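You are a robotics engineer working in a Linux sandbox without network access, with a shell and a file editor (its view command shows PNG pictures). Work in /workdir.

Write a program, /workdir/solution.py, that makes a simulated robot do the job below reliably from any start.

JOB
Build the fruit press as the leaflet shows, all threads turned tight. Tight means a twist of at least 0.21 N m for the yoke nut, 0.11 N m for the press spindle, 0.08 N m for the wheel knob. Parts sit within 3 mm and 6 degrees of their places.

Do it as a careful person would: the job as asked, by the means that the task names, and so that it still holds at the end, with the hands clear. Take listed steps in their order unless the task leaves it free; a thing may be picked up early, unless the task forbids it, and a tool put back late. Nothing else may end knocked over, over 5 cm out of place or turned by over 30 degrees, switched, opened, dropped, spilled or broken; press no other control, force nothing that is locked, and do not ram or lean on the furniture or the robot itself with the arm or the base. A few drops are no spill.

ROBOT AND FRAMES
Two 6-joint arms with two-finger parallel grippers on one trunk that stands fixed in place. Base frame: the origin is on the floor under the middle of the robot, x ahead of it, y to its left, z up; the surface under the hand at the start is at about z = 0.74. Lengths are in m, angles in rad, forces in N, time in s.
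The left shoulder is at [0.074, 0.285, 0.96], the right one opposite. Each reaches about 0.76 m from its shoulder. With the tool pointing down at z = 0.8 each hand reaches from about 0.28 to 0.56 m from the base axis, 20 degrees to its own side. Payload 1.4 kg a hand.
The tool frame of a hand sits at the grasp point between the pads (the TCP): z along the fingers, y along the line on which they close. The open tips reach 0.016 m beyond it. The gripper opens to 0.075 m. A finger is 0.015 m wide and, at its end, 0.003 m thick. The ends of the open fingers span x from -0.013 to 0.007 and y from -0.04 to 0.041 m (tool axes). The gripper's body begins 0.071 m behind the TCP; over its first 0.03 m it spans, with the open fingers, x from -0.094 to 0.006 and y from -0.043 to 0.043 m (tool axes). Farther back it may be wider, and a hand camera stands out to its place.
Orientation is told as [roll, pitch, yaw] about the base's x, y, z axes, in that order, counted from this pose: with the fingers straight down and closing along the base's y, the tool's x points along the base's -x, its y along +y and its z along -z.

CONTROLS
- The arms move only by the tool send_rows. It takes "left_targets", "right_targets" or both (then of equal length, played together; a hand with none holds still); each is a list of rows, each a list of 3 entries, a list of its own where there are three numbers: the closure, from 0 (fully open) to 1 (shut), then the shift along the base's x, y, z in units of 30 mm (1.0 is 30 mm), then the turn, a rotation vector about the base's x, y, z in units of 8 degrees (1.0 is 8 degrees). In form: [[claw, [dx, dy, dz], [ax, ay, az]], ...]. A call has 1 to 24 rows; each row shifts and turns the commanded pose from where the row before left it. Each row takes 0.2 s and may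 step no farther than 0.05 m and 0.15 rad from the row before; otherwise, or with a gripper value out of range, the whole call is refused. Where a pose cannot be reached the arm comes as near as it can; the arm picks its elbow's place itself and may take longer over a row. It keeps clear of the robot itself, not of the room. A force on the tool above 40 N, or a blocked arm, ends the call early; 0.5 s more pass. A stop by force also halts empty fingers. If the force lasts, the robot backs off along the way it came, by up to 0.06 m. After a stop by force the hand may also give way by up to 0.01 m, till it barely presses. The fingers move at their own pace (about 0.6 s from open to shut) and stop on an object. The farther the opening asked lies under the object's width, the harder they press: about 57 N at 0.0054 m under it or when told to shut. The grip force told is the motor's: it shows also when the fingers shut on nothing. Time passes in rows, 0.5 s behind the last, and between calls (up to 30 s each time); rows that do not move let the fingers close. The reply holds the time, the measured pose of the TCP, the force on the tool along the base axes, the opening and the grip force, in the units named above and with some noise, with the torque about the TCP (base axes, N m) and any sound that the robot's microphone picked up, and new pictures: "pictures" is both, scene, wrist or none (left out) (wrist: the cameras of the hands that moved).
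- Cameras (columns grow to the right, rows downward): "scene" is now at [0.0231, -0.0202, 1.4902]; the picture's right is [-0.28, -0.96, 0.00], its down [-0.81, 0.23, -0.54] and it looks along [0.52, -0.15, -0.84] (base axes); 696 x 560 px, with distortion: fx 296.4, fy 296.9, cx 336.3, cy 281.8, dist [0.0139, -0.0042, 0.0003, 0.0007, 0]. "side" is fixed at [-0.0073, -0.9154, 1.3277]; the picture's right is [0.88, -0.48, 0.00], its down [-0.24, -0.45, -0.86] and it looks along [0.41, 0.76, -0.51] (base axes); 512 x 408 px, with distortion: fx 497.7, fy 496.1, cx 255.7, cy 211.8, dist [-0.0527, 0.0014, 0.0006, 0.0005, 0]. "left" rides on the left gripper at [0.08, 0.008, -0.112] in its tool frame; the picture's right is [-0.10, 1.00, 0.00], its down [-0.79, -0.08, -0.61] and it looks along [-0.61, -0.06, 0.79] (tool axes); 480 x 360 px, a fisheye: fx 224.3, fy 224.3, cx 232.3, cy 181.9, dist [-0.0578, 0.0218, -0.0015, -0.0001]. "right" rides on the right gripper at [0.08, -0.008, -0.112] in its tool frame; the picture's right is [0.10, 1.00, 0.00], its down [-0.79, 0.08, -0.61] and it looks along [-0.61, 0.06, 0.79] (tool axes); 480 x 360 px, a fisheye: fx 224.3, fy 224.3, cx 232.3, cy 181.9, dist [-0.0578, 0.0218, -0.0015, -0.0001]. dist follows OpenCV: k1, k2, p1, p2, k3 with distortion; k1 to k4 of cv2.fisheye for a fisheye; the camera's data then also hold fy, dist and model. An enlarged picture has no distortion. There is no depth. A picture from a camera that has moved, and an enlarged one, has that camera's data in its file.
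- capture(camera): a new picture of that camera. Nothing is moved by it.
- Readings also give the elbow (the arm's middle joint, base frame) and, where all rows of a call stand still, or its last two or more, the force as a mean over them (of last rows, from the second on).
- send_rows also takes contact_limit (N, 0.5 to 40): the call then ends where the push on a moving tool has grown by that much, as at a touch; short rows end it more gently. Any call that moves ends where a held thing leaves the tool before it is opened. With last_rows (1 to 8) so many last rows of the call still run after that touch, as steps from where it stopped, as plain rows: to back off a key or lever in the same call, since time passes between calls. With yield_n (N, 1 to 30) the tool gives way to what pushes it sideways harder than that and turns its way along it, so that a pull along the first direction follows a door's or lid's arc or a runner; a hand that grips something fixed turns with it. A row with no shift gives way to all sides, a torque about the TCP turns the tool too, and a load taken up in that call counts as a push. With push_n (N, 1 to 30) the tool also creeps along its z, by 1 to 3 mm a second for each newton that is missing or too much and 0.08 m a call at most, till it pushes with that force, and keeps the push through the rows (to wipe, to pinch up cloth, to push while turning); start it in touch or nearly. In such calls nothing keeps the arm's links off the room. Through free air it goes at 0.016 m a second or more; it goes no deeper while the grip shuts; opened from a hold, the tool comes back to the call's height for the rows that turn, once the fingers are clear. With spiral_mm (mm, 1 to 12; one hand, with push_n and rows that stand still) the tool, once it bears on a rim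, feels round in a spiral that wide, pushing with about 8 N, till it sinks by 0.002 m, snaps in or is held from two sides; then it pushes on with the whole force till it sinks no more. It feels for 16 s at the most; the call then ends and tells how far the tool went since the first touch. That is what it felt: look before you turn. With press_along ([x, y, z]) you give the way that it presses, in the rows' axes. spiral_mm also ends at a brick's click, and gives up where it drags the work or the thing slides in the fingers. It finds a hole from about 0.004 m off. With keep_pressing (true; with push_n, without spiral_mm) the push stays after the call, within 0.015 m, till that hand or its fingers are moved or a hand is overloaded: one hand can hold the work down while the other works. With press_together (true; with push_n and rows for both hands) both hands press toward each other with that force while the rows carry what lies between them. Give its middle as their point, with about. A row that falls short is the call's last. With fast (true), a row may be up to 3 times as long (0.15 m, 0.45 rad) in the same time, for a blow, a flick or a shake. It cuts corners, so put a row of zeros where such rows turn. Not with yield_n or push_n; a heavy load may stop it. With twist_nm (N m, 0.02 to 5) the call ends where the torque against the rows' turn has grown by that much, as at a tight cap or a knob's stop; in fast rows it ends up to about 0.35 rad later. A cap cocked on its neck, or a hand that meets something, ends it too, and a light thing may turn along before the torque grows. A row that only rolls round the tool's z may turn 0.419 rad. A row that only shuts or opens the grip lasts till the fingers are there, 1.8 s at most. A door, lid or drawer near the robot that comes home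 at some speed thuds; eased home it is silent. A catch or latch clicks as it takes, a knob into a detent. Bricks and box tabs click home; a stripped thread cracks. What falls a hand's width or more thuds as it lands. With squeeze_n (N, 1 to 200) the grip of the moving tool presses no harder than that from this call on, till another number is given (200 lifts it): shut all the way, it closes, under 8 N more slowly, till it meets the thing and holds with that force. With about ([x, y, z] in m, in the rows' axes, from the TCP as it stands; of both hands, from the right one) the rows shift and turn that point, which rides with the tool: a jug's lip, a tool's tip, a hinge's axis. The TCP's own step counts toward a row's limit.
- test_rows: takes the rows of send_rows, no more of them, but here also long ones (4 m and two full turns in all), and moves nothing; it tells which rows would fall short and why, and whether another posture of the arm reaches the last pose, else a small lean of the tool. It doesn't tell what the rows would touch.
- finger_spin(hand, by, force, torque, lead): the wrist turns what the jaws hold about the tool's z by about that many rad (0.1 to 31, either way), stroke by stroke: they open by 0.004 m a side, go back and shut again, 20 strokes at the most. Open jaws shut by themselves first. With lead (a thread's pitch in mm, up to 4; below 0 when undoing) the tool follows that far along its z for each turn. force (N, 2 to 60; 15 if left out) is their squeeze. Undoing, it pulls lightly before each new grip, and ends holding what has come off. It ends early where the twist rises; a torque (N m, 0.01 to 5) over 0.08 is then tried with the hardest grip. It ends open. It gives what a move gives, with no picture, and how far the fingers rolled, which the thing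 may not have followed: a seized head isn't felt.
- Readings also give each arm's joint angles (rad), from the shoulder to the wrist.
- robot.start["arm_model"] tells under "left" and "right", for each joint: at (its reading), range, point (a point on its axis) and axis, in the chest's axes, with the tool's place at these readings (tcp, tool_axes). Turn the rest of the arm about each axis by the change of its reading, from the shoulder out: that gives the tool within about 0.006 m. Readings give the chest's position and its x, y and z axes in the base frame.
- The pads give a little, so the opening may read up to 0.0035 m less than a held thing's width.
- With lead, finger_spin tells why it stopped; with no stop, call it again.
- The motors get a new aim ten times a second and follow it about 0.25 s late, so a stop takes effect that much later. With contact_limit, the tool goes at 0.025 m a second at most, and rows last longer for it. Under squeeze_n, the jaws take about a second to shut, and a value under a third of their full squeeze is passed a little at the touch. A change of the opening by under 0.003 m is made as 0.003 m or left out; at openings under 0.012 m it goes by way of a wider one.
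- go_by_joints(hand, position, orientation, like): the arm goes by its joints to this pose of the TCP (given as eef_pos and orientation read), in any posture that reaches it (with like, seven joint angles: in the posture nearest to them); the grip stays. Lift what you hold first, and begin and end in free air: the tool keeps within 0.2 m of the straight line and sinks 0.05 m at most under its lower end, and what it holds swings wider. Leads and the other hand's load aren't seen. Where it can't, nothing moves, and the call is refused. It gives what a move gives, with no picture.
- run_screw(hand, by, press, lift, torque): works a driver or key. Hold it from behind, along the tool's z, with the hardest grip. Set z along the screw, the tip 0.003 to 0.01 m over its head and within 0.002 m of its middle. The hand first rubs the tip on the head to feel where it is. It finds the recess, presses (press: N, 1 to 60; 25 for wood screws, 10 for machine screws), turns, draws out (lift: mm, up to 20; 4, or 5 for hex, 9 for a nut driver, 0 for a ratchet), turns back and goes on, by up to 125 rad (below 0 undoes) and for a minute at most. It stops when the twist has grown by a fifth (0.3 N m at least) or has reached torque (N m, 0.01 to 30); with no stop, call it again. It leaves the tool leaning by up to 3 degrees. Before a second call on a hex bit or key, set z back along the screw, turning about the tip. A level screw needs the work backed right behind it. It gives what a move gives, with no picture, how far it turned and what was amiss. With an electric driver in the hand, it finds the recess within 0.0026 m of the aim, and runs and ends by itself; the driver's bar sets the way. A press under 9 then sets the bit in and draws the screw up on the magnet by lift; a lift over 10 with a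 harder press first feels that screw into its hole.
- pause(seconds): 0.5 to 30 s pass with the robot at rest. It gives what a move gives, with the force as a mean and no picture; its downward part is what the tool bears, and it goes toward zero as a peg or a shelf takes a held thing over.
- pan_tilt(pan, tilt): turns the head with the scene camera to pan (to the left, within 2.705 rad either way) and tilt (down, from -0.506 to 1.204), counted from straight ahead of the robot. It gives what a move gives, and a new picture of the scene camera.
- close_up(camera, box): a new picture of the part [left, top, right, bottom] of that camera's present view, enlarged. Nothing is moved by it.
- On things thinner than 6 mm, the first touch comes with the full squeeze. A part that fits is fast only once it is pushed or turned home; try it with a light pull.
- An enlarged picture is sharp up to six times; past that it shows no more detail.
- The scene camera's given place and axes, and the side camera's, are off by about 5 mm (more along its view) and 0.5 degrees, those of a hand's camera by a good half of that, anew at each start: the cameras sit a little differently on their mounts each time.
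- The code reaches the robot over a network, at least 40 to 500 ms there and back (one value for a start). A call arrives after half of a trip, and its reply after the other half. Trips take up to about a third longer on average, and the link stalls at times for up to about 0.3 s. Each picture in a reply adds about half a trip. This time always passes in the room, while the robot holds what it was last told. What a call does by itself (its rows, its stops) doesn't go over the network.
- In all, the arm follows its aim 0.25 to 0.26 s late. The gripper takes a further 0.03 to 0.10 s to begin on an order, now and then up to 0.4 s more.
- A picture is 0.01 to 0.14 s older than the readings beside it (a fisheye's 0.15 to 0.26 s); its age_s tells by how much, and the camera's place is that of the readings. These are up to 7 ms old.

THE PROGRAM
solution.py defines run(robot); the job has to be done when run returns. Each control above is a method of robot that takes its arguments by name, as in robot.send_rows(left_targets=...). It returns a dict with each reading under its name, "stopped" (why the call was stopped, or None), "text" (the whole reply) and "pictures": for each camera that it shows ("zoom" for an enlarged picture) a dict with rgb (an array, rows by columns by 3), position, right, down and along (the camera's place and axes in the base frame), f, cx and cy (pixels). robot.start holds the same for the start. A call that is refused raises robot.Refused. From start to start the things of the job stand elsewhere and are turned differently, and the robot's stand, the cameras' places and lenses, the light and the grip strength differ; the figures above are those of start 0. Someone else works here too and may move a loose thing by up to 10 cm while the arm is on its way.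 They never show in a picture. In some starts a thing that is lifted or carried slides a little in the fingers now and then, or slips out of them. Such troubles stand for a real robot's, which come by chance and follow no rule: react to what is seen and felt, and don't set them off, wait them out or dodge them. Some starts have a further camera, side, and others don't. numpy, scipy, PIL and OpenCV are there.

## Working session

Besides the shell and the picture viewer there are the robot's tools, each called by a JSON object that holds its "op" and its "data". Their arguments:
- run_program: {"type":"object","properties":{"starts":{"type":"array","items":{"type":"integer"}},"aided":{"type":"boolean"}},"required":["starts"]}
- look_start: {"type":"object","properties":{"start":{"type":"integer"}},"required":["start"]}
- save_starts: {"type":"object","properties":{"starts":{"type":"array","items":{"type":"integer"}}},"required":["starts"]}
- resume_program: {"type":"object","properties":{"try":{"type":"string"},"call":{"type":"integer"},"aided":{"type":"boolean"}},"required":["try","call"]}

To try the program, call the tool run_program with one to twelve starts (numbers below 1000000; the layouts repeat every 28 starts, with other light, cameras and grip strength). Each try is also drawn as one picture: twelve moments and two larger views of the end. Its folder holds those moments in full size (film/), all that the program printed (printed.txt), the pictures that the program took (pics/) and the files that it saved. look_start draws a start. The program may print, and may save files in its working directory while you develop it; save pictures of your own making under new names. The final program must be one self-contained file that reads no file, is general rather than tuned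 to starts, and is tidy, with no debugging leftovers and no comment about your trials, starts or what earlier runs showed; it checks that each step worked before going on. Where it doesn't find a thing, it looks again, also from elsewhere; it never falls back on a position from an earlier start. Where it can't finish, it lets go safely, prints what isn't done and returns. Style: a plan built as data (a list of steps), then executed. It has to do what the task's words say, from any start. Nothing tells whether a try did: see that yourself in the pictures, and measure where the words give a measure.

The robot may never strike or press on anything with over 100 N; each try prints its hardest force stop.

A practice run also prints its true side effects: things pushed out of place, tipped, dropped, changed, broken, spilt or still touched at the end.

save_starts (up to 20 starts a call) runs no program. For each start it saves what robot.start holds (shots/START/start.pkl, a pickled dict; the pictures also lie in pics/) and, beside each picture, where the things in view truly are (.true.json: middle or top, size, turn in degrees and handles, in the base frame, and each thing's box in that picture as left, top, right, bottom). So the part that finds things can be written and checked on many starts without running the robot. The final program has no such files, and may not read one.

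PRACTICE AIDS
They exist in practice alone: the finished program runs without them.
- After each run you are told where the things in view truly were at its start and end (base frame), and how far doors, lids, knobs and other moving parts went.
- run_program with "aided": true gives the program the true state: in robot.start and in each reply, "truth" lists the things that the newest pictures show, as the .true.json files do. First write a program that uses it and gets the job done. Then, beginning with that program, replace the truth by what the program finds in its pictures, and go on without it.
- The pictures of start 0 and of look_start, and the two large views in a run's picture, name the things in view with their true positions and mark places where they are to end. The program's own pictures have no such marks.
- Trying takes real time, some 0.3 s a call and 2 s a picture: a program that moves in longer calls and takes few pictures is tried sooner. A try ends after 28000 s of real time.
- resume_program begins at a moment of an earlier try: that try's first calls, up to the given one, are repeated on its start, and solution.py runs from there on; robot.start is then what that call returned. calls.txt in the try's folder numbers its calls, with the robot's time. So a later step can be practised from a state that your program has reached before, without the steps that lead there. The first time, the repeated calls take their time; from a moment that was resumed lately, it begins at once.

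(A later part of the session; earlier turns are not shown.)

{"op": "run_program", "data": {"starts": [0,13,3,2]}}

```text
start 0: the program ran to its end; ended at 1162 s after 531 calls; force stops 2, the hardest at 49 N; side effects: none; picture: runs/032_start0/film.png
truly, at the start (base frame, m): press base middle [0.521, -0.126, 0.826], turned -106.0 degrees; sieve base middle [0.468, 0.095, 0.749], turned 91.0 degrees; beech stave middle [0.324, -0.293, 0.786], turned -19.0 degrees; beech stave middle [0.306, -0.345, 0.786], turned -19.0 degrees; beech stave middle [0.289, -0.397, 0.786], turned -19.0 degrees; beech stave middle [0.271, -0.449, 0.786], turned -19.0 degrees; beech stave middle [0.254, -0.501, 0.786], turned -19.0 degrees; beech stave middle [0.377, -0.311, 0.786], turned -19.0 degrees; beech stave middle [0.359, -0.363, 0.786], turned -19.0 degrees; beech stave middle [0.342, -0.415, 0.786], turned -19.0 degrees; beech stave middle [0.324, -0.467, 0.786], turned -19.0 degrees; beech stave middle [0.307, -0.519, 0.786], turned -19.0 degrees; top hoop middle [0.692, 0.064, 0.747], turned -122.0 degrees; press block middle [0.55, -0.335, 0.782], turned -47.0 degrees; thrust cap middle [0.349, -0.192, 0.748], turned -121.0 degrees; press yoke middle [0.438, -0.398, 0.752], turned -99.0 degrees
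truly, at the end (base frame, m): press base middle [0.406, -0.151, 0.826], turned -108.0 degrees; sieve base middle [0.417, -0.156, 0.771], turned -108.0 degrees; beech stave middle [0.324, -0.293, 0.786], turned -19.0 degrees; beech stave middle [0.306, -0.345, 0.786], turned -19.0 degrees; beech stave middle [0.289, -0.397, 0.786], turned -19.0 degrees; beech stave middle [0.271, -0.449, 0.786], turned -19.0 degrees; beech stave middle [0.254, -0.501, 0.786], turned -19.0 degrees; beech stave middle [0.377, -0.311, 0.786], turned -19.0 degrees; beech stave middle [0.359, -0.363, 0.786], turned -19.0 degrees; beech stave middle [0.342, -0.415, 0.786], turned -19.0 degrees; beech stave middle [0.324, -0.467, 0.786], turned -19.0 degrees; beech stave middle [0.307, -0.519, 0.786], turned -19.0 degrees; top hoop middle [0.692, 0.064, 0.747], turned -122.0 degrees; press block middle [0.418, -0.155, 0.807], turned 88.0 degrees; thrust cap middle [0.418, -0.155, 0.844], turned -105.0 degrees; press yoke middle [0.417, -0.155, 0.894], turned 72.0 degrees
[529] lib.Blocked: the right arm stopped in row 4 (right hand): the arm was blocked (forearm on something 
['screw the spindle down tight', 'screw the knob tight']

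start 13: the program ran to its end; ended at 1291 s after 682 calls; force stops 0; side effects: none; picture: runs/032_start13/film.png
truly, at the start (base frame, m): press base middle [0.57, -0.081, 0.826], turned -109.0 degrees; sieve base middle [0.518, 0.142, 0.749], turned 167.0 degrees; beech stave middle [0.362, -0.262, 0.786], turned -19.0 degrees; beech stave middle [0.344, -0.314, 0.786], turned -19.0 degrees; beech stave middle [0.327, -0.367, 0.786], turned -19.0 degrees; beech stave middle [0.309, -0.419, 0.786], turned -19.0 degrees; beech stave middle [0.292, -0.471, 0.786], turned -19.0 degrees; beech stave middle [0.415, -0.28, 0.786], turned -19.0 degrees; beech stave middle [0.397, -0.332, 0.786], turned -19.0 degrees; beech stave middle [0.38, -0.384, 0.786], turned -19.0 degrees; beech stave middle [0.362, -0.437, 0.786], turned -19.0 degrees; beech stave middle [0.345, -0.489, 0.786], turned -19.0 degrees; top hoop middle [0.721, 0.105, 0.747], turned -112.0 degrees; press block middle [0.658, -0.298, 0.782], turned 24.0 degrees; thrust cap middle [0.405, -0.169, 0.748], turned -102.0 degrees; press yoke middle [0.479, -0.345, 0.752], turned -99.0 degrees
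truly, at the end (base frame, m): press base middle [0.403, -0.105, 0.826], turned -112.0 degrees; sieve base middle [0.415, -0.111, 0.771], turned 104.0 degrees; beech stave middle [0.362, -0.262, 0.786], turned -19.0 degrees; beech stave middle [0.344, -0.314, 0.786], turned -19.0 degrees; beech stave middle [0.327, -0.367, 0.786], turned -19.0 degrees; beech stave middle [0.309, -0.419, 0.786], turned -19.0 degrees; beech stave middle [0.292, -0.471, 0.786], turned -19.0 degrees; beech stave middle [0.415, -0.28, 0.786], turned -19.0 degrees; beech stave middle [0.397, -0.332, 0.786], turned -19.0 degrees; beech stave middle [0.38, -0.384, 0.786], turned -19.0 degrees; beech stave middle [0.362, -0.437, 0.786], turned -19.0 degrees; beech stave middle [0.345, -0.489, 0.786], turned -19.0 degrees; top hoop middle [0.721, 0.105, 0.747], turned -112.0 degrees; press block middle [0.416, -0.11, 0.807], turned 60.0 degrees; thrust cap middle [0.416, -0.11, 0.844], turned -95.0 degrees; press yoke middle [0.414, -0.109, 0.894], turned -112.0 degrees
[680] AssertionError: lost
['screw the knob tight']

start 3: the program ran to its end; ended at 404 s after 181 calls; force stops 0; side effects: none; picture: runs/032_start3/film.png
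truly, at the start (base frame, m): press base middle [0.52, -0.077, 0.826], turned -108.0 degrees; sieve base middle [0.502, 0.156, 0.749], turned -109.0 degrees; beech stave middle [0.323, -0.235, 0.786], turned -17.0 degrees; beech stave middle [0.307, -0.288, 0.786], turned -17.0 degrees; beech stave middle [0.291, -0.341, 0.786], turned -17.0 degrees; beech stave middle [0.275, -0.393, 0.786], turned -17.0 degrees; beech stave middle [0.259, -0.446, 0.786], turned -17.0 degrees; beech stave middle [0.376, -0.252, 0.786], turned -17.0 degrees; beech stave middle [0.36, -0.304, 0.786], turned -17.0 degrees; beech stave middle [0.344, -0.357, 0.786], turned -17.0 degrees; beech stave middle [0.328, -0.41, 0.786], turned -17.0 degrees; beech stave middle [0.313, -0.462, 0.786], turned -17.0 degrees; top hoop middle [0.753, 0.199, 0.747], turned -138.0 degrees; press block middle [0.579, -0.389, 0.782], turned 125.0 degrees; thrust cap middle [0.341, -0.133, 0.748], turned -67.0 degrees; press yoke middle [0.425, -0.323, 0.752], turned -106.0 degrees
truly, at the end (base frame, m): press base middle [0.52, -0.077, 0.826], turned -108.0 degrees; sieve base middle [0.502, 0.156, 0.749], turned -109.0 degrees; beech stave middle [0.323, -0.235, 0.786], turned -17.0 degrees; beech stave middle [0.307, -0.288, 0.786], turned -17.0 degrees; beech stave middle [0.291, -0.341, 0.786], turned -17.0 degrees; beech stave middle [0.275, -0.393, 0.786], turned -17.0 degrees; beech stave middle [0.259, -0.446, 0.786], turned -17.0 degrees; beech stave middle [0.376, -0.252, 0.786], turned -17.0 degrees; beech stave middle [0.36, -0.304, 0.786], turned -17.0 degrees; beech stave middle [0.344, -0.357, 0.786], turned -17.0 degrees; beech stave middle [0.328, -0.41, 0.786], turned -17.0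 degrees; beech stave middle [0.313, -0.462, 0.786], turned -17.0 degrees; top hoop middle [0.666, 0.205, 0.747], turned -141.0 degrees; press block middle [0.579, -0.389, 0.782], turned 125.0 degrees; thrust cap middle [0.346, -0.127, 0.757], turned 180.0 degrees; press yoke middle [0.425, -0.323, 0.752], turned -106.0 degrees
[46] lib.Blocked: the fingers do not get around the knob
[91] lib.Blocked: the fingers do not get around the thrust cap
['stand the base where the hands reach over it', 'lay the sieve in the dish', 'stand the ten staves in the pockets', 'set the hoop over the staves', 'lower the block into the basket', 'set the cap on the block', 'lay the yoke on the posts', 'screw the two nuts tight', 'screw the spindle down tight', 'set the wheel on the spindle', 'screw the knob tight']

start 2: the program ran to its end; ended at 298 s after 170 calls; force stops 0; side effects: none; picture: runs/032_start2/film.png
truly, at the start (base frame, m): press base middle [0.446, -0.197, 0.826], turned -91.0 degrees; sieve base middle [0.41, 0.061, 0.749], turned -99.0 degrees; beech stave middle [0.225, -0.325, 0.786], turned -19.0 degrees; beech stave middle [0.207, -0.377, 0.786], turned -19.0 degrees; beech stave middle [0.189, -0.429, 0.786], turned -19.0 degrees; beech stave middle [0.171, -0.481, 0.786], turned -19.0 degrees; beech stave middle [0.153, -0.533, 0.786], turned -19.0 degrees; beech stave middle [0.277, -0.343, 0.786], turned -19.0 degrees; beech stave middle [0.26, -0.395, 0.786], turned -19.0 degrees; beech stave middle [0.242, -0.447, 0.786], turned -19.0 degrees; beech stave middle [0.224, -0.499, 0.786], turned -19.0 degrees; beech stave middle [0.206, -0.551, 0.786], turned -19.0 degrees; top hoop middle [0.598, 0.056, 0.747], turned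 101.0 degrees; press block middle [0.489, -0.438, 0.782], turned -177.0 degrees; thrust cap middle [0.255, -0.255, 0.748], turned -90.0 degrees; press yoke middle [0.321, -0.468, 0.752], turned -97.0 degrees
truly, at the end (base frame, m): press base middle [0.429, -0.197, 0.826], turned -92.0 degrees; sieve base middle [0.443, -0.197, 0.771], turned -56.0 degrees; beech stave middle [0.47, -0.239, 0.803], turned -56.0 degrees; beech stave middle [0.395, -0.211, 0.803], turned 17.0 degrees; beech stave middle [0.387, -0.009, 0.744], turned -83.0 degrees; beech stave middle [0.171, -0.481, 0.786], turned -19.0 degrees; beech stave middle [0.153, -0.532, 0.786], turned -19.0 degrees; beech stave middle [0.335, -0.28, 0.744], turned -68.0 degrees; beech stave middle [0.241, -0.419, 0.768], turned -180.0 degrees; beech stave middle [0.228, -0.487, 0.774], turned -20.0 degrees; beech stave middle [0.209, -0.542, 0.773], turned -19.0 degrees; beech stave middle [0.188, -0.602, 0.756], turned -19.0 degrees; top hoop middle [0.598, 0.056, 0.747], turned 101.0 degrees; press block middle [0.489, -0.438, 0.782], turned -177.0 degrees; thrust cap middle [0.255, -0.255, 0.748], turned -90.0 degrees; press yoke middle [0.321, -0.468, 0.752], turned -97.0 degrees
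[170] lib.Failed: the right arm finds no clear way
['stand the ten staves in the pockets', 'set the hoop over the staves', 'lower the block into the basket', 'set the cap on the block', 'lay the yoke on the posts', 'screw the two nuts tight', 'screw the spindle down tight', 'set the wheel on the spindle', 'screw the knob tight']
```

```bash
cd /workdir; ls; wc -l src/*.py; python3 dev/sm.py runs/032_start0 2>&1 | tail -40 | cut -c1-220
```

```text
dev
mont.py
pics
runs
shots
solution.py
src
start0
states
v
worlds
   177 src/a_geometry.py
   194 src/b_solids.py
   133 src/c_parts.py
   290 src/d_vision.py
   106 src/e_survey.py
   382 src/f_world.py
    63 src/g_head.py
   294 src/h_arm.py
   392 src/i_planner.py
   492 src/j_job.py
    55 src/k_plan.py
  2578 total
  488 TEXT stopped in row 9 (right hand): the force on the tool passed its limit at 43 N (the readings are from after the stop); the com
  489 TEXT None hardest press of base, trunk or arm so far: 46 N
  489 NOTE mishap the right arm stopped in row 9 (right hand): the force on the tool passed its limit at 43 N (the readings are from aft
489 knob right 10/10 6/10 10.9 >table @489
  490 TEXT None hardest press of base, trunk or arm so far: 46 N
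  491 TEXT None hardest press of base, trunk or arm so far: 46 N
  492 TEXT None the right forearm leant on something, up to 9 N | hardest press of base, trunk or arm so far: 46 N
  495 TEXT None the right forearm leant on something, up to 14 N | hardest press of base, trunk or arm so far: 46 N
  496 TEXT None the right forearm leant on something, up to 16 N | hardest press of base, trunk or arm so far: 46 N
  498 TEXT None the right forearm leant on something, up to 20 N | hardest press of base, trunk or arm so far: 46 N
  499 TEXT None the right forearm leant on something, up to 25 N | hardest press of base, trunk or arm so far: 46 N
  501 TEXT stopped in row 13 (right hand): the arm was blocked (forearm on something outside); the commanded pose is now the measured on
  502 TEXT None hardest press of base, trunk or arm so far: 46 N
  502 NOTE mishap the right arm stopped in row 13 (right hand): the arm was blocked (forearm on something outside); the commanded pose i
502 knob right 30/30 10/10 9.7 @502
  503 TEXT None hardest press of base, trunk or arm so far: 46 N
  504 TEXT None hardest press of base, trunk or arm so far: 46 N
  505 TEXT None hardest press of base, trunk or arm so far: 46 N
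  508 TEXT None hardest press of base, trunk or arm so far: 46 N
  509 TEXT None hardest press of base, trunk or arm so far: 46 N
  511 TEXT None hardest press of base, trunk or arm so far: 46 N
  512 TEXT None hardest press of base, trunk or arm so far: 46 N
  513 TEXT stopped in row 5 (right hand): the force on the tool passed its limit at 49 N (the readings are from after the stop); the com
  514 TEXT None hardest press of base, trunk or arm so far: 46 N
  514 NOTE mishap the right arm stopped in row 5 (right hand): the force on the tool passed its limit at 49 N (the readings are from aft
514 knob right 0/1 6/10 10.2 @514
  515 TEXT None hardest press of base, trunk or arm so far: 46 N
  516 TEXT None hardest press of base, trunk or arm so far: 46 N
  517 TEXT None hardest press of base, trunk or arm so far: 46 N
  520 TEXT None the right forearm leant on something, up to 10 N | hardest press of base, trunk or arm so far: 46 N
  521 TEXT None the right forearm leant on something, up to 16 N | hardest press of base, trunk or arm so far: 46 N
  523 TEXT None the right forearm leant on something, up to 20 N | hardest press of base, trunk or arm so far: 46 N
  524 TEXT None the right forearm leant on something, up to 23 N | hardest press of base, trunk or arm so far: 46 N
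  526 TEXT None the right forearm leant on something, up to 27 N | hardest press of base, trunk or arm so far: 46 N
  527 TEXT None the right forearm leant on something, up to 33 N | hardest press of base, trunk or arm so far: 46 N
  528 TEXT stopped in row 4 (right hand): the arm was blocked (forearm on something outside); the commanded pose is now the measured one
  529 TEXT None hardest press of base, trunk or arm so far: 46 N
  !lib.Blocked: the right arm stopped in row 4 (right hand): the arm was blocked (forearm on something outside); the commanded pose is now the measured o
  530 TEXT None hardest press of base, trunk or arm so far: 46 N
  531 TEXT None hardest press of base, trunk or arm so far: 46 N
```

```bash
cd /workdir; cat src/j_job.py
```

```text
# ---------------------------------------------------------------- doing the steps

class Missing(Failed):
    """A thing is not where it was thought to be."""

    def __init__(self, thing):
        super().__init__(f'the {thing.name} is not where it was')
        self.thing = thing


class Job:
    PARKED = {'left': np.array([-0.35, -0.3, 0.97, 1.37, 0, 0]), 'right': np.array([0, -0.3, 0.97, 1.37, 0, 0])}
    HOLD_DOUBTS = (doubt((1.5, 0.5, 0.3), (1, 2, 1)), doubt((1.5, 0.7, 3), (2, 6, 2)))      # as taken; after a slide
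    HOVER, PRESS, TUG, TORQUE_MARGIN, MOST_MISHAPS = 5 * MM, 3 * MM, 12 * MM, 1.5, 6
    PROBES = [(0, 0), (0, 0)] + [radius * heading(2.4 * k)[:2] for k, radius in enumerate(np.sqrt(np.linspace(0.5, 6, 22)))]

    def __init__(self, robot):
        self.world, self.arms = World(), [Arm(robot, hand) for hand in HANDS]
        self.head, self.planner = Head(robot, self.world), Planner(self.world, self.arms)
        self.base_near = False

    # ---- getting about

    def go(self, arm, T, opening, exact):
        for _ in range(3):
            up, onward = self.planner.route(arm, T, opening)
            with contextlib.suppress(FellShort):
                if up:
                    arm.follow(up)
                if opening:
                    arm.set_opening(opening)
                return arm.arrive(onward[:-1], T) if exact else arm.follow(onward, exact=False)
        raise Failed(f'the {arm.hand} arm does not get there')

    def travel(self, arm, T, opening=None):
        for other in self.arms:
            if other is not arm:
                self.park(other)
        self.go(arm, T, opening, True)

    def park(self, arm):
        if not arm.parked:
            self.go(arm, arm.calibration.pose_at(self.PARKED[arm.hand]), None, False)
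            arm.parked = True

    # ---- looking

    def look(self, arm, wanted=(), points=None, half=100):
        """Takes a picture with the hand's camera and learns from it where the hand, its load and the things are."""
        view = arm.picture(points, half)
        camera = arm.calibration.freedom(arm.motors, arm.sides)
        view.pose, view.screens = arm.pose @ arm.mount, arm.screens()
        if arm.held:
            self.find_load(arm, view)
            view.screens.append(Item(arm.held.kind.shape, arm.pose @ arm.hold, rides=True))
        fit = self.world.fit(view, camera, wanted)
        if fit:
            mine = fit.columns[camera]
            arm.calibration.learn(arm.sides, camera, fit.amounts[mine], fit.covariance[mine, mine])
            moved, view.pose = arm.pose @ arm.mount @ inv(view.pose), arm.pose @ arm.mount
            for item in view.screens:
                item.pose = moved @ item.pose
        return view

    def find_load(self, arm, view):
        """Measures how the thing in the hand lies there."""
        if arm.emptied:
            raise Blocked(f'the {arm.held.name} has slipped out of the {arm.hand} hand')
        kind, bar = arm.held.kind, 0.0
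        pivot = arm.pose @ pose(PAD, ry(np.arctan2(arm.hold[0, 2], arm.hold[2, 2])))
        sight_line = apply(inv(pivot), view.pose[:3, 3])
        ways = np.eye(6)                # it shifts across the line of sight, along the closing line, and downward
        ways[:3, 0], ways[:3, 2] = np.cross([0, 1, 0], sight_line) / norm(sight_line), pivot[2, :3] * [1, 0, 1]
        for slid, hold in enumerate((arm.first_hold, arm.hold)):
            spread = (ways * self.HOLD_DOUBTS[slid])[:, :5 if kind is STAVE else 6]
            item = Item(kind.shape, arm.pose @ hold, (Freedom(pivot, spread),))
            fit = Fit(view, [item], None, view.screens)
            in_view = fit.count()
            fit.search()
            if item.fits and item.weakest > bar and item.seen > 0.75 * in_view and np.abs(fit.amounts).max() < 3.3:
                arm.hold = inv(arm.pose) @ fit.pose_of(item)
                arm.first_hold = arm.hold if slid else arm.first_hold
                if item.weakest > 0.58:
                    return
            bar = min(item.weakest, 0.5) + 0.12

    def sight(self, arm, thing, points):
        """A look that has to show the thing, or something that rests on it. In the rack, a stave may show faintly."""
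        def shows(points, share):
            for link in thing.stack:
                link.loosen(share)
            view = self.look(arm, thing.stack, points)
            if thing.doubt[5] > 20 * DEG:
                self.world.find_turn(thing, view)
            if thing.kind.flips and thing.trace is not None and not thing.support:
                self.world.find_side(thing, view)
            return (any(other.shown for other in self.world.things if thing in other.stack)
                    or share > 1 and thing.support is self.world.rack and thing.support.shown and not thing.absent)
        if not (shows(points, 0.4) or shows(points, 1.5) or (shows(None, 3) and shows(points, 0.4))):
            raise Missing(thing)

    def calibrate(self, arm):
        """Looks at the things on the arm's side from a few places, which shows the errors of its joints."""
        if arm.calibration.looks >= 2:
            return
        near = sorted(self.world.located(), key=lambda thing: norm(thing.middle - SHOULDER[arm.hand]))
        middle = np.mean([thing.middle for thing in near[:4]] + [self.world.base.middle] * 3, 0)
        for side in (0, 0.9, -0.9, 0.4, -0.4):
            T = self.planner.outlook(arm, middle, side)
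            if T is not None and arm.calibration.looks < 3:
                self.travel(arm, T, 0.07)
                if not arm.mount_known:
                    arm.find_fingers()
                self.look(arm)
        if arm.calibration.looks < 2:
            raise Failed(f'the {arm.hand} camera does not show the parts')

    def prepare(self):
        for arm in self.arms:
            arm.find_fingers()
            arm.follow(np.linspace(arm.joints, self.PARKED[arm.hand], 14)[1:], exact=False)
            arm.parked = True
        self.head.survey()
        self.search()
        if not self.world.base.located:
            raise Failed('the press base cannot be found')

    def search(self, views=()):
        """Looks with the hands' cameras for what is missing: from all sides where it got lost, and then around."""
        world, views = self.world, list(views)
        traces = [thing.trace for thing in world.missing() if thing.trace is not None]
        middles = traces or [thing.middle for thing in world.located()]
        grid = sorted((point for point in ground_grid(0.15) if point[0] > 0.15
                       and any(norm(point[:2] - middle[:2]) < 0.25 for middle in middles)),
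                      key=lambda point: min([norm(point - trace) for trace in traces], default=point[0]))
        for side, point in [(side, None) for side in (0, 1.2, -1.2, 0.6) if traces] + [(0, point) for point in grid]:
            if not world.missing():
                return
            if point is None:
                point = np.r_[np.mean([thing.trace for thing in world.missing() if thing.trace is not None] or traces, 0)[:2],
                              TABLE_Z + 0.02]
            side += self.planner.whim * self.planner.chance.uniform(-0.3, 0.3)
            arm = next((arm for arm in sorted(self.arms, key=lambda arm: norm(point - SHOULDER[arm.hand]))
                        if self.planner.outlook(arm, point, side) is not None), None)
            if arm:
                with contextlib.suppress(Failed):
                    self.calibrate(arm)
                    self.travel(arm, self.planner.outlook(arm, point, side), 0.07)
                    self.look(arm)
                    views.append(self.look(arm, (), point[None], 135))
                    world.find_missing(views[:1] + views[1:][-3:])

    def find_again(self, suspect=None):
        """Checks the loose things and the one that a hand has missed, and looks for all that are not where they were.

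        One that shows nowhere else is taken to be in its place still, unless it may have fallen over."""
        for arm in self.arms:
            self.park(arm)
        view, gone = self.head.check(suspect.stack if suspect else ())
        gone |= {suspect} if suspect and suspect.astray else set()
        before = [(thing, thing.support, thing.local) for thing in gone if not thing.astray]
        for thing, middle in [(thing, thing.middle) for thing in gone]:
            thing.lose(middle)
        self.world.find_missing([view])
        self.search([view])
        for thing, support, local in before:
            if thing.local is None and not (support is self.world.rack and thing.absent):
                thing.support, thing.local, thing.astray = support, local, False

    # ---- taking and putting

    def close_in(self, thing, grasp):
        """Brings the open fingers to a thing; gives the pose aimed at, or None where it lies too unlike what was planned."""
        arm, hold = grasp.arm, inv(grasp.pose) @ thing.pose
        self.calibrate(arm)

        def over(height):
            return raised(thing.pose @ inv(hold), height)
        terrain = self.world.terrain()
        low = self.planner.rise(apply(over(0), hand_clouds(grasp.opening)[0]), terrain, 15) - 5 * MM
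        high = max(low, self.planner.headroom(arm, over(0), arm.cloud(grasp.opening), terrain))
        self.travel(arm, over(high), grasp.opening)
        self.look(arm)
        for _ in range(3):
            self.sight(arm, thing, np.vstack([apply(thing.pose, thing.kind.shape.skin[::5]), arm.pose[:3, 3]]))
            change = twist_of(inv(grasp.pose) @ over(0))
            if norm(change[:3]) > 15 * MM or norm(change[3:]) > 7 * DEG:
                return None
            miss = arm.miss(over(low))
            arm.settle(over(low), 0.3 * grasp.gap)
            if miss < 2 * grasp.gap:
                break
        for _ in range(3):
            arm.follow(arm.straight(over(0), 8 * MM), still=1)
            arm.resume(1.0)
            if arm.miss(over(0)) < 3 * MM:
                return over(0)
        raise Blocked(f'the fingers do not get around the {thing.name}')

    def reach_for(self, thing, grasp):
        """Shuts the fingers on a thing; gives its pose in the hand, or None as close_in does."""
        arm, T = grasp.arm, self.close_in(thing, grasp)
        if T is None:
            return None
        arm.jaws(0)
        aside = apply(inv(arm.pose) @ T, PAD) - PAD
        if not -4.5 * MM < arm.opening - grasp.width < 2.5 * MM:
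            arm.jaws(grasp.opening)
            raise Missing(thing)
        return shifted(inv(T) @ thing.pose, aside * [1, 0, 1])

    def rake(self, thing, hook, shift):
        """Sets the shut fingers behind an edge of a thing and draws it over the table."""
        arm, T = hook.arm, self.close_in(thing, hook)
        if T is not None:
            arm.follow(arm.straight(shifted(T, shift), 5 * MM), lead=arm.lead_for(arm.joints, -UP), still=1)
            moved = (arm.pose[:3, 3] - T[:3, 3]) * [1, 1, 0]
            thing.put(shifted(thing.pose, moved * (1 - hook.gap / norm(shift))), None, ON_TABLE)
            thing.loosen(3)
            self.let_go(thing, hook)

    def caught(self, arm, T):
        """Whether something holds the load, with the hand at T, against a light tug to and fro along the line of sight."""
        ends = []
        for side in (-1, 1, 0):
            arm.follow(arm.straight(shifted(T, side * self.TUG * heading(yaw_of(T))), 4 * MM), still=1)
            ends.append(arm.pose[:2, 3])
        return norm(ends[1] - ends[0]) < self.TUG

    def put(self, thing, move):
        """Sets the thing in the hand down in its place, feeling it through each gate on the way, and lets go."""
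        arm, grasp, place, shape = move.give.arm, move.give, move.place, thing.kind.shape
        rise = self.planner.rise(apply(place.entry, shape.skin), self.world.terrain())
        gates = [(gate, play) for gate, play in place.gates if gate < rise] or [(0, 5 * MM)]
        deepest = max(7 * MM, 0.14 * norm(shape.skin[:, :2], axis=1).max())

        def over(height, aside=(0, 0)):
            return self.planner.holding(arm, shifted(place.entry @ move.fold, np.r_[aside, height]), grasp)

        def height():
            return (arm.pose @ arm.hold)[2, 3] - place.entry[2, 3]

        def look(height):
            points = apply(place.entry @ move.fold, shape.skin[::5])
            points = np.vstack([points + UP * height, points, apply(arm.pose @ arm.hold, shape.skin[::5])])
            points = np.vstack([points[points[:, 2] < points[:, 2].min() + height + 0.03], arm.pose[:3, 3]])
            if place.support:
                self.sight(arm, place.support.stack[0], points)
            else:
                self.look(arm, (), points)

        def enter(gate, play):
            depth = min(deepest, gate + self.PRESS)
            for attempt, probe in enumerate(self.PROBES):
                aside = np.array(probe) * min(play, 1.2 * MM)
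                if attempt % 3 == 0 and (play < 3 * MM or attempt):
                    arm.settle(over(gate + self.HOVER), 2 * MM)
                    look(gate + self.HOVER)
                arm.come_down(over(gate - depth, aside), depth + 9 * MM)
                if gate < 2 * MM or height() < gate - min(depth - 3.5 * MM, gate / 2):
                    return aside
            raise Failed(f'the {thing.name} does not go in')

        top = gates[0][0] + self.HOVER
        high = max(top, self.planner.headroom(arm, over(0), arm.cloud(), self.world.terrain()))
        self.travel(arm, over(high))
        for _ in range(4):
            look(height())
            aside = [enter(gate, play) for gate, play in gates][-1]
            for press in (self.PRESS, 3 * self.PRESS):
                if height() > MM or press == self.PRESS:
                    arm.follow(arm.straight(over(-press, aside), 4 * MM), still=1)
            if height() < 2.5 * MM and (not place.thread or gates[0][0] > 0.01 or self.caught(arm, over(-self.PRESS, aside))):
                break
            arm.lift(top + self.HOVER + 3 * self.PRESS, 5 * MM)
        else:
            raise Failed(f'the {thing.name} does not go all the way down')
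        T = turned_about(place.entry @ move.fold, place.entry[:3, 3], yaw_of(arm.pose @ arm.hold @ inv(place.entry @ move.fold))
                         ) if place.thread else place.pose @ move.fold
        thing.put(T, place.support, place.slack)
        thing.astray = False
        if thing.kind is SPINDLE and not grasp.firm:
            thing.forget_turn()
        hold, arm.held = arm.hold, None
        if place.thread and tilt_of(grasp.pose) < 25 * DEG:
            self.tighten(thing, place, grasp, T @ inv(hold))
        else:
            self.let_go(thing, grasp)

    def tighten(self, thing, place, grasp, start):
        try:
            self.screw(thing, place, grasp, start)
        finally:
            self.let_go(thing, grasp)

    def screw(self, thing, place, grasp, start):
        """Turns a thing down its thread till it is tight. The hand holds it at start, and turns back between strokes."""
        arm, thread, axis, first = grasp.arm, place.thread, place.pose[:3, 3], thing.pose
        sweep, travel, flat = self.planner.sweep(arm, start, axis, -1), first[2, 3] - axis[2], np.pi / 3
        angle = behind = 0.0        # how far the hand is turned, and how much farther the thing is

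        def sunk(angle):
            return np.clip((angle + behind - np.pi) / (2 * np.pi) * thread.pitch, 0, max(travel, 0))

        def hand_at(angle, lift=0.0):
            return raised(turned_about(start, axis, -angle), lift - sunk(angle))

        def arc(to, step, lift):
            angles = np.linspace(angle, to, int(abs(to - angle) / step) + 2)[1:]
            return list(arm.joints_for(np.array([hand_at(between, lift) for between in angles])))

        snug = False
        while behind < (travel / thread.pitch + 4) * 2 * np.pi:
            before, free = angle, behind > 0 and travel - sunk(sweep) > thread.pitch + MM
            path = arc(min(sweep, angle + 0.5), 0.05, 0) if snug else arc(
                sweep, 0.41 if free else 0.145, -self.PRESS * (behind < 2 * np.pi))
            try:
                arm.follow(path, exact=False, jaws=0, fast=bool(free), twist_nm=self.TORQUE_MARGIN * thread.torque)
                stopped = False
            except Blocked:
                stopped = True
            angle = wrap(yaw_of(start @ inv(arm.pose)) - np.pi / 2) + np.pi / 2
            thing.put(raised(turned_about(first, axis, -angle - behind), -sunk(angle)), place.support, place.slack)
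            if arm.opening < grasp.width - 5 * MM:
                raise Blocked(f'the fingers have lost the {thing.name}')
            if snug and stopped and angle - before < 0.3:
                thing.tight = True
                thing.forget_turn()
                return
            snug, back = stopped, flat * ((angle + 0.15) // flat)
            if back > 0 and angle > sweep - 0.5:
                start = raised(start, grasp.pose[2, 3] - start[2, 3])
                path = arc(angle - back, 0.41, 6 * MM)
                angle, behind = angle - back, behind + back
                arm.follow([*path[:-1], *arm.descent(hand_at(angle), 6 * MM)], exact=False, jaws=grasp.opening, fast=True, still=1)
                arm.settle(hand_at(angle), 3 * MM)
        raise Failed(f'the {thing.name} does not get tight')

    def let_go(self, thing, grasp):
        """Opens the hand, lifts it off the thing and looks at that."""
        arm = grasp.arm
        arm.relax()
        arm.jaws(grasp.opening)
        arm.lift(self.planner.rise(apply(arm.pose, hand_clouds(arm.opening)[0]), self.world.terrain(), 15))
        self.sight(arm, thing, apply(thing.pose, thing.kind.shape.skin[::5]))

    def carry(self, thing, move):
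        """Makes a move. Where the thing cannot be put in its place, it goes back to where it came from."""
        arm, width = move.take.arm, move.take.width
        hold = self.reach_for(thing, move.take)
        if hold is None:
            return
        origin = next((home for home in self.world.homes(thing) if self.sits(thing, home)), Place(thing.support, thing.local))
        arm.held, arm.held_width, arm.hold, arm.first_hold, thing.local = thing, width, hold, hold, None
        thing.bound, thing.tight = move.place, False
        try:
            self.put(thing, move)
        except Failed:
            if arm.held and not arm.emptied and tilt_of(origin.pose) < 5 * DEG:
                self.put(thing, Move(move.take, move.take, origin, 0))
            raise

    def go_on_screwing(self, thing, place):
        grasp = self.planner.turning_grasp(thing)
        hold = self.reach_for(thing, grasp)
        if hold is not None:
            self.tighten(thing, place, grasp, thing.pose @ inv(hold))

    # ---- the base

    def bring_base_near(self):
        """One move toward having the base where the hands reach over it."""
        base = self.world.base
        goal, in_way = self.planner.site()
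        if in_way:
            way = [(BASE.shape, blend(base.pose, goal, share)) for share in np.linspace(0, 1, 7)]
            self.carry(in_way[0], self.planner.move_aside(in_way[0], way, goal[:3, 3]))
        elif not np.allclose(goal, base.pose):
            self.pull(self.planner.pull(goal), goal[:3, 3] - base.pose[:3, 3])
        else:
            self.base_near = True

    def pull(self, grasp, shift):
        """Drags the base by its rim, with a pull that grows till it follows."""
        arm, base = grasp.arm, self.world.base
        if self.reach_for(base, grasp) is None:
            return
        start, before, way, force, done = arm.pose, base.pose, shift / norm(shift), 4.0, 0.0
        with contextlib.suppress(Blocked):
            for _ in range(40):
                aim = min(done + 0.015, norm(shift))
                joints = arm.joints_for(shifted(start, way * aim))
                arm.follow([joints], lead=arm.lead_for(joints, way * force + UP * 4), still=1)
                moved = arm.pose[:3, 3] - start[:3, 3]
                base.put(shifted(before, moved * [1, 1, 0]), None, ON_TABLE)
                done = moved @ way
                force += (aim - done - 2 * MM) * 130
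                if done > norm(shift) - 5 * MM or force > 25 or moved[2] > 3.5 * MM:
                    break
        base.loosen(2)
        self.let_go(base, grasp)

    # ---- the steps

    def sits(self, thing, place):
        if not thing.located or thing.support is not place.support:
            return False
        off = inv(place.local) @ thing.local
        askew = abs(wrap(yaw_of(off), 2 * np.pi / thing.kind.folds)) if thing.kind.looks and not place.thread else 0
        return norm(off[:3, 3]) < 2.8 * MM and max(tilt_of(off), askew) < 5.5 * DEG

    @staticmethod
    def on_thread(thing, place):
        if not (place.thread and thing.support is place.support):
            return False
        off = inv(place.local) @ thing.local
        return norm(off[:2, 3]) < 4 * MM and off[2, 3] < place.thread.travel + 2 * MM

    def left(self, step):
        """The things of a step that are not yet as it wants them."""
        if not step.places:
            return [] if self.base_near else step.things
        return [thing for thing in step.things
                if not any(self.sits(thing, place) and (thing.tight or not place.thread) for place in step.places)]

    def advance(self, thing, step):
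        """Makes the next move that brings a thing on."""
        if not thing.located:
            raise Missing(thing)
        free = [place for place in step.places if not any(
            self.sits(other, place) or self.on_thread(other, place) for other in step.things if other is not thing)]
        started = [place for place in free if self.on_thread(thing, place)]
        if not step.places:
            self.bring_base_near()
        elif started:
            self.go_on_screwing(thing, started[0])
        elif move := self.planner.move(thing, free):
            self.carry(thing, move)
        else:
            self.rake(thing, *self.planner.rake(thing))

    def empty_hands(self):
        """Lowers what a hand still holds onto whatever is under it, and lets go."""
        for arm in self.arms:
            if arm.held:
                thing, terrain = arm.held, self.world.terrain()
                if not arm.emptied:
                    with contextlib.suppress(Failed):
                        drop = terrain.above(apply(arm.pose, arm.cloud()), 1).min()
                        arm.follow(arm.straight(raised(arm.pose, -max(drop, 0)), 8 * MM), still=1)
                thing.lose(apply(arm.pose @ arm.hold, thing.kind.shape.centre))
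                arm.held = None
                arm.relax()
                arm.jaws(arm.held_width + 8 * MM)
                arm.lift(0.04)

    def recover(self, mishap):
        """Gets the hands empty and finds out where the things are that the mishap has put in doubt."""
        self.empty_hands()
        if isinstance(mishap, Missing) and mishap.thing.located:
            self.find_again(mishap.thing)
        elif isinstance(mishap, Missing) or any(thing.trace is not None for thing in self.world.missing()):
            self.find_again()

    def do(self, step):
        """Does a step, and goes on till it has seen it done. A thing that gives trouble waits for the others."""
        order = sorted(step.things, key=lambda thing: norm(thing.middle - self.world.base.middle) if thing.located else 1)
        mishaps, mishap, thing = dict.fromkeys(order, 0), None, order[0]
        for _ in range(14 + 6 * len(order)):
            try:
                if mishap:
                    self.recover(mishap)
                mishap, left = None, self.left(step)
                if not left:
                    return
                thing = min(left, key=lambda thing: (mishaps[thing] + self.world.buried(thing), order.index(thing)))
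                self.planner.whim = min(0.7 * mishaps[thing], 2.5)
                self.advance(thing, step)
            except Failed as trouble:
                mishap = trouble
                mishaps[thing] += 1
                if mishaps[thing] > self.MOST_MISHAPS:
                    raise
        raise Failed(f'too many attempts to {step.text}')

    def retire(self):
        """Gets the hands empty and clear."""
        for action in (self.empty_hands, *(lambda arm=arm: self.park(arm) for arm in self.arms)):
            with contextlib.suppress(Failed, self.head.robot.Refused):
                action()
```

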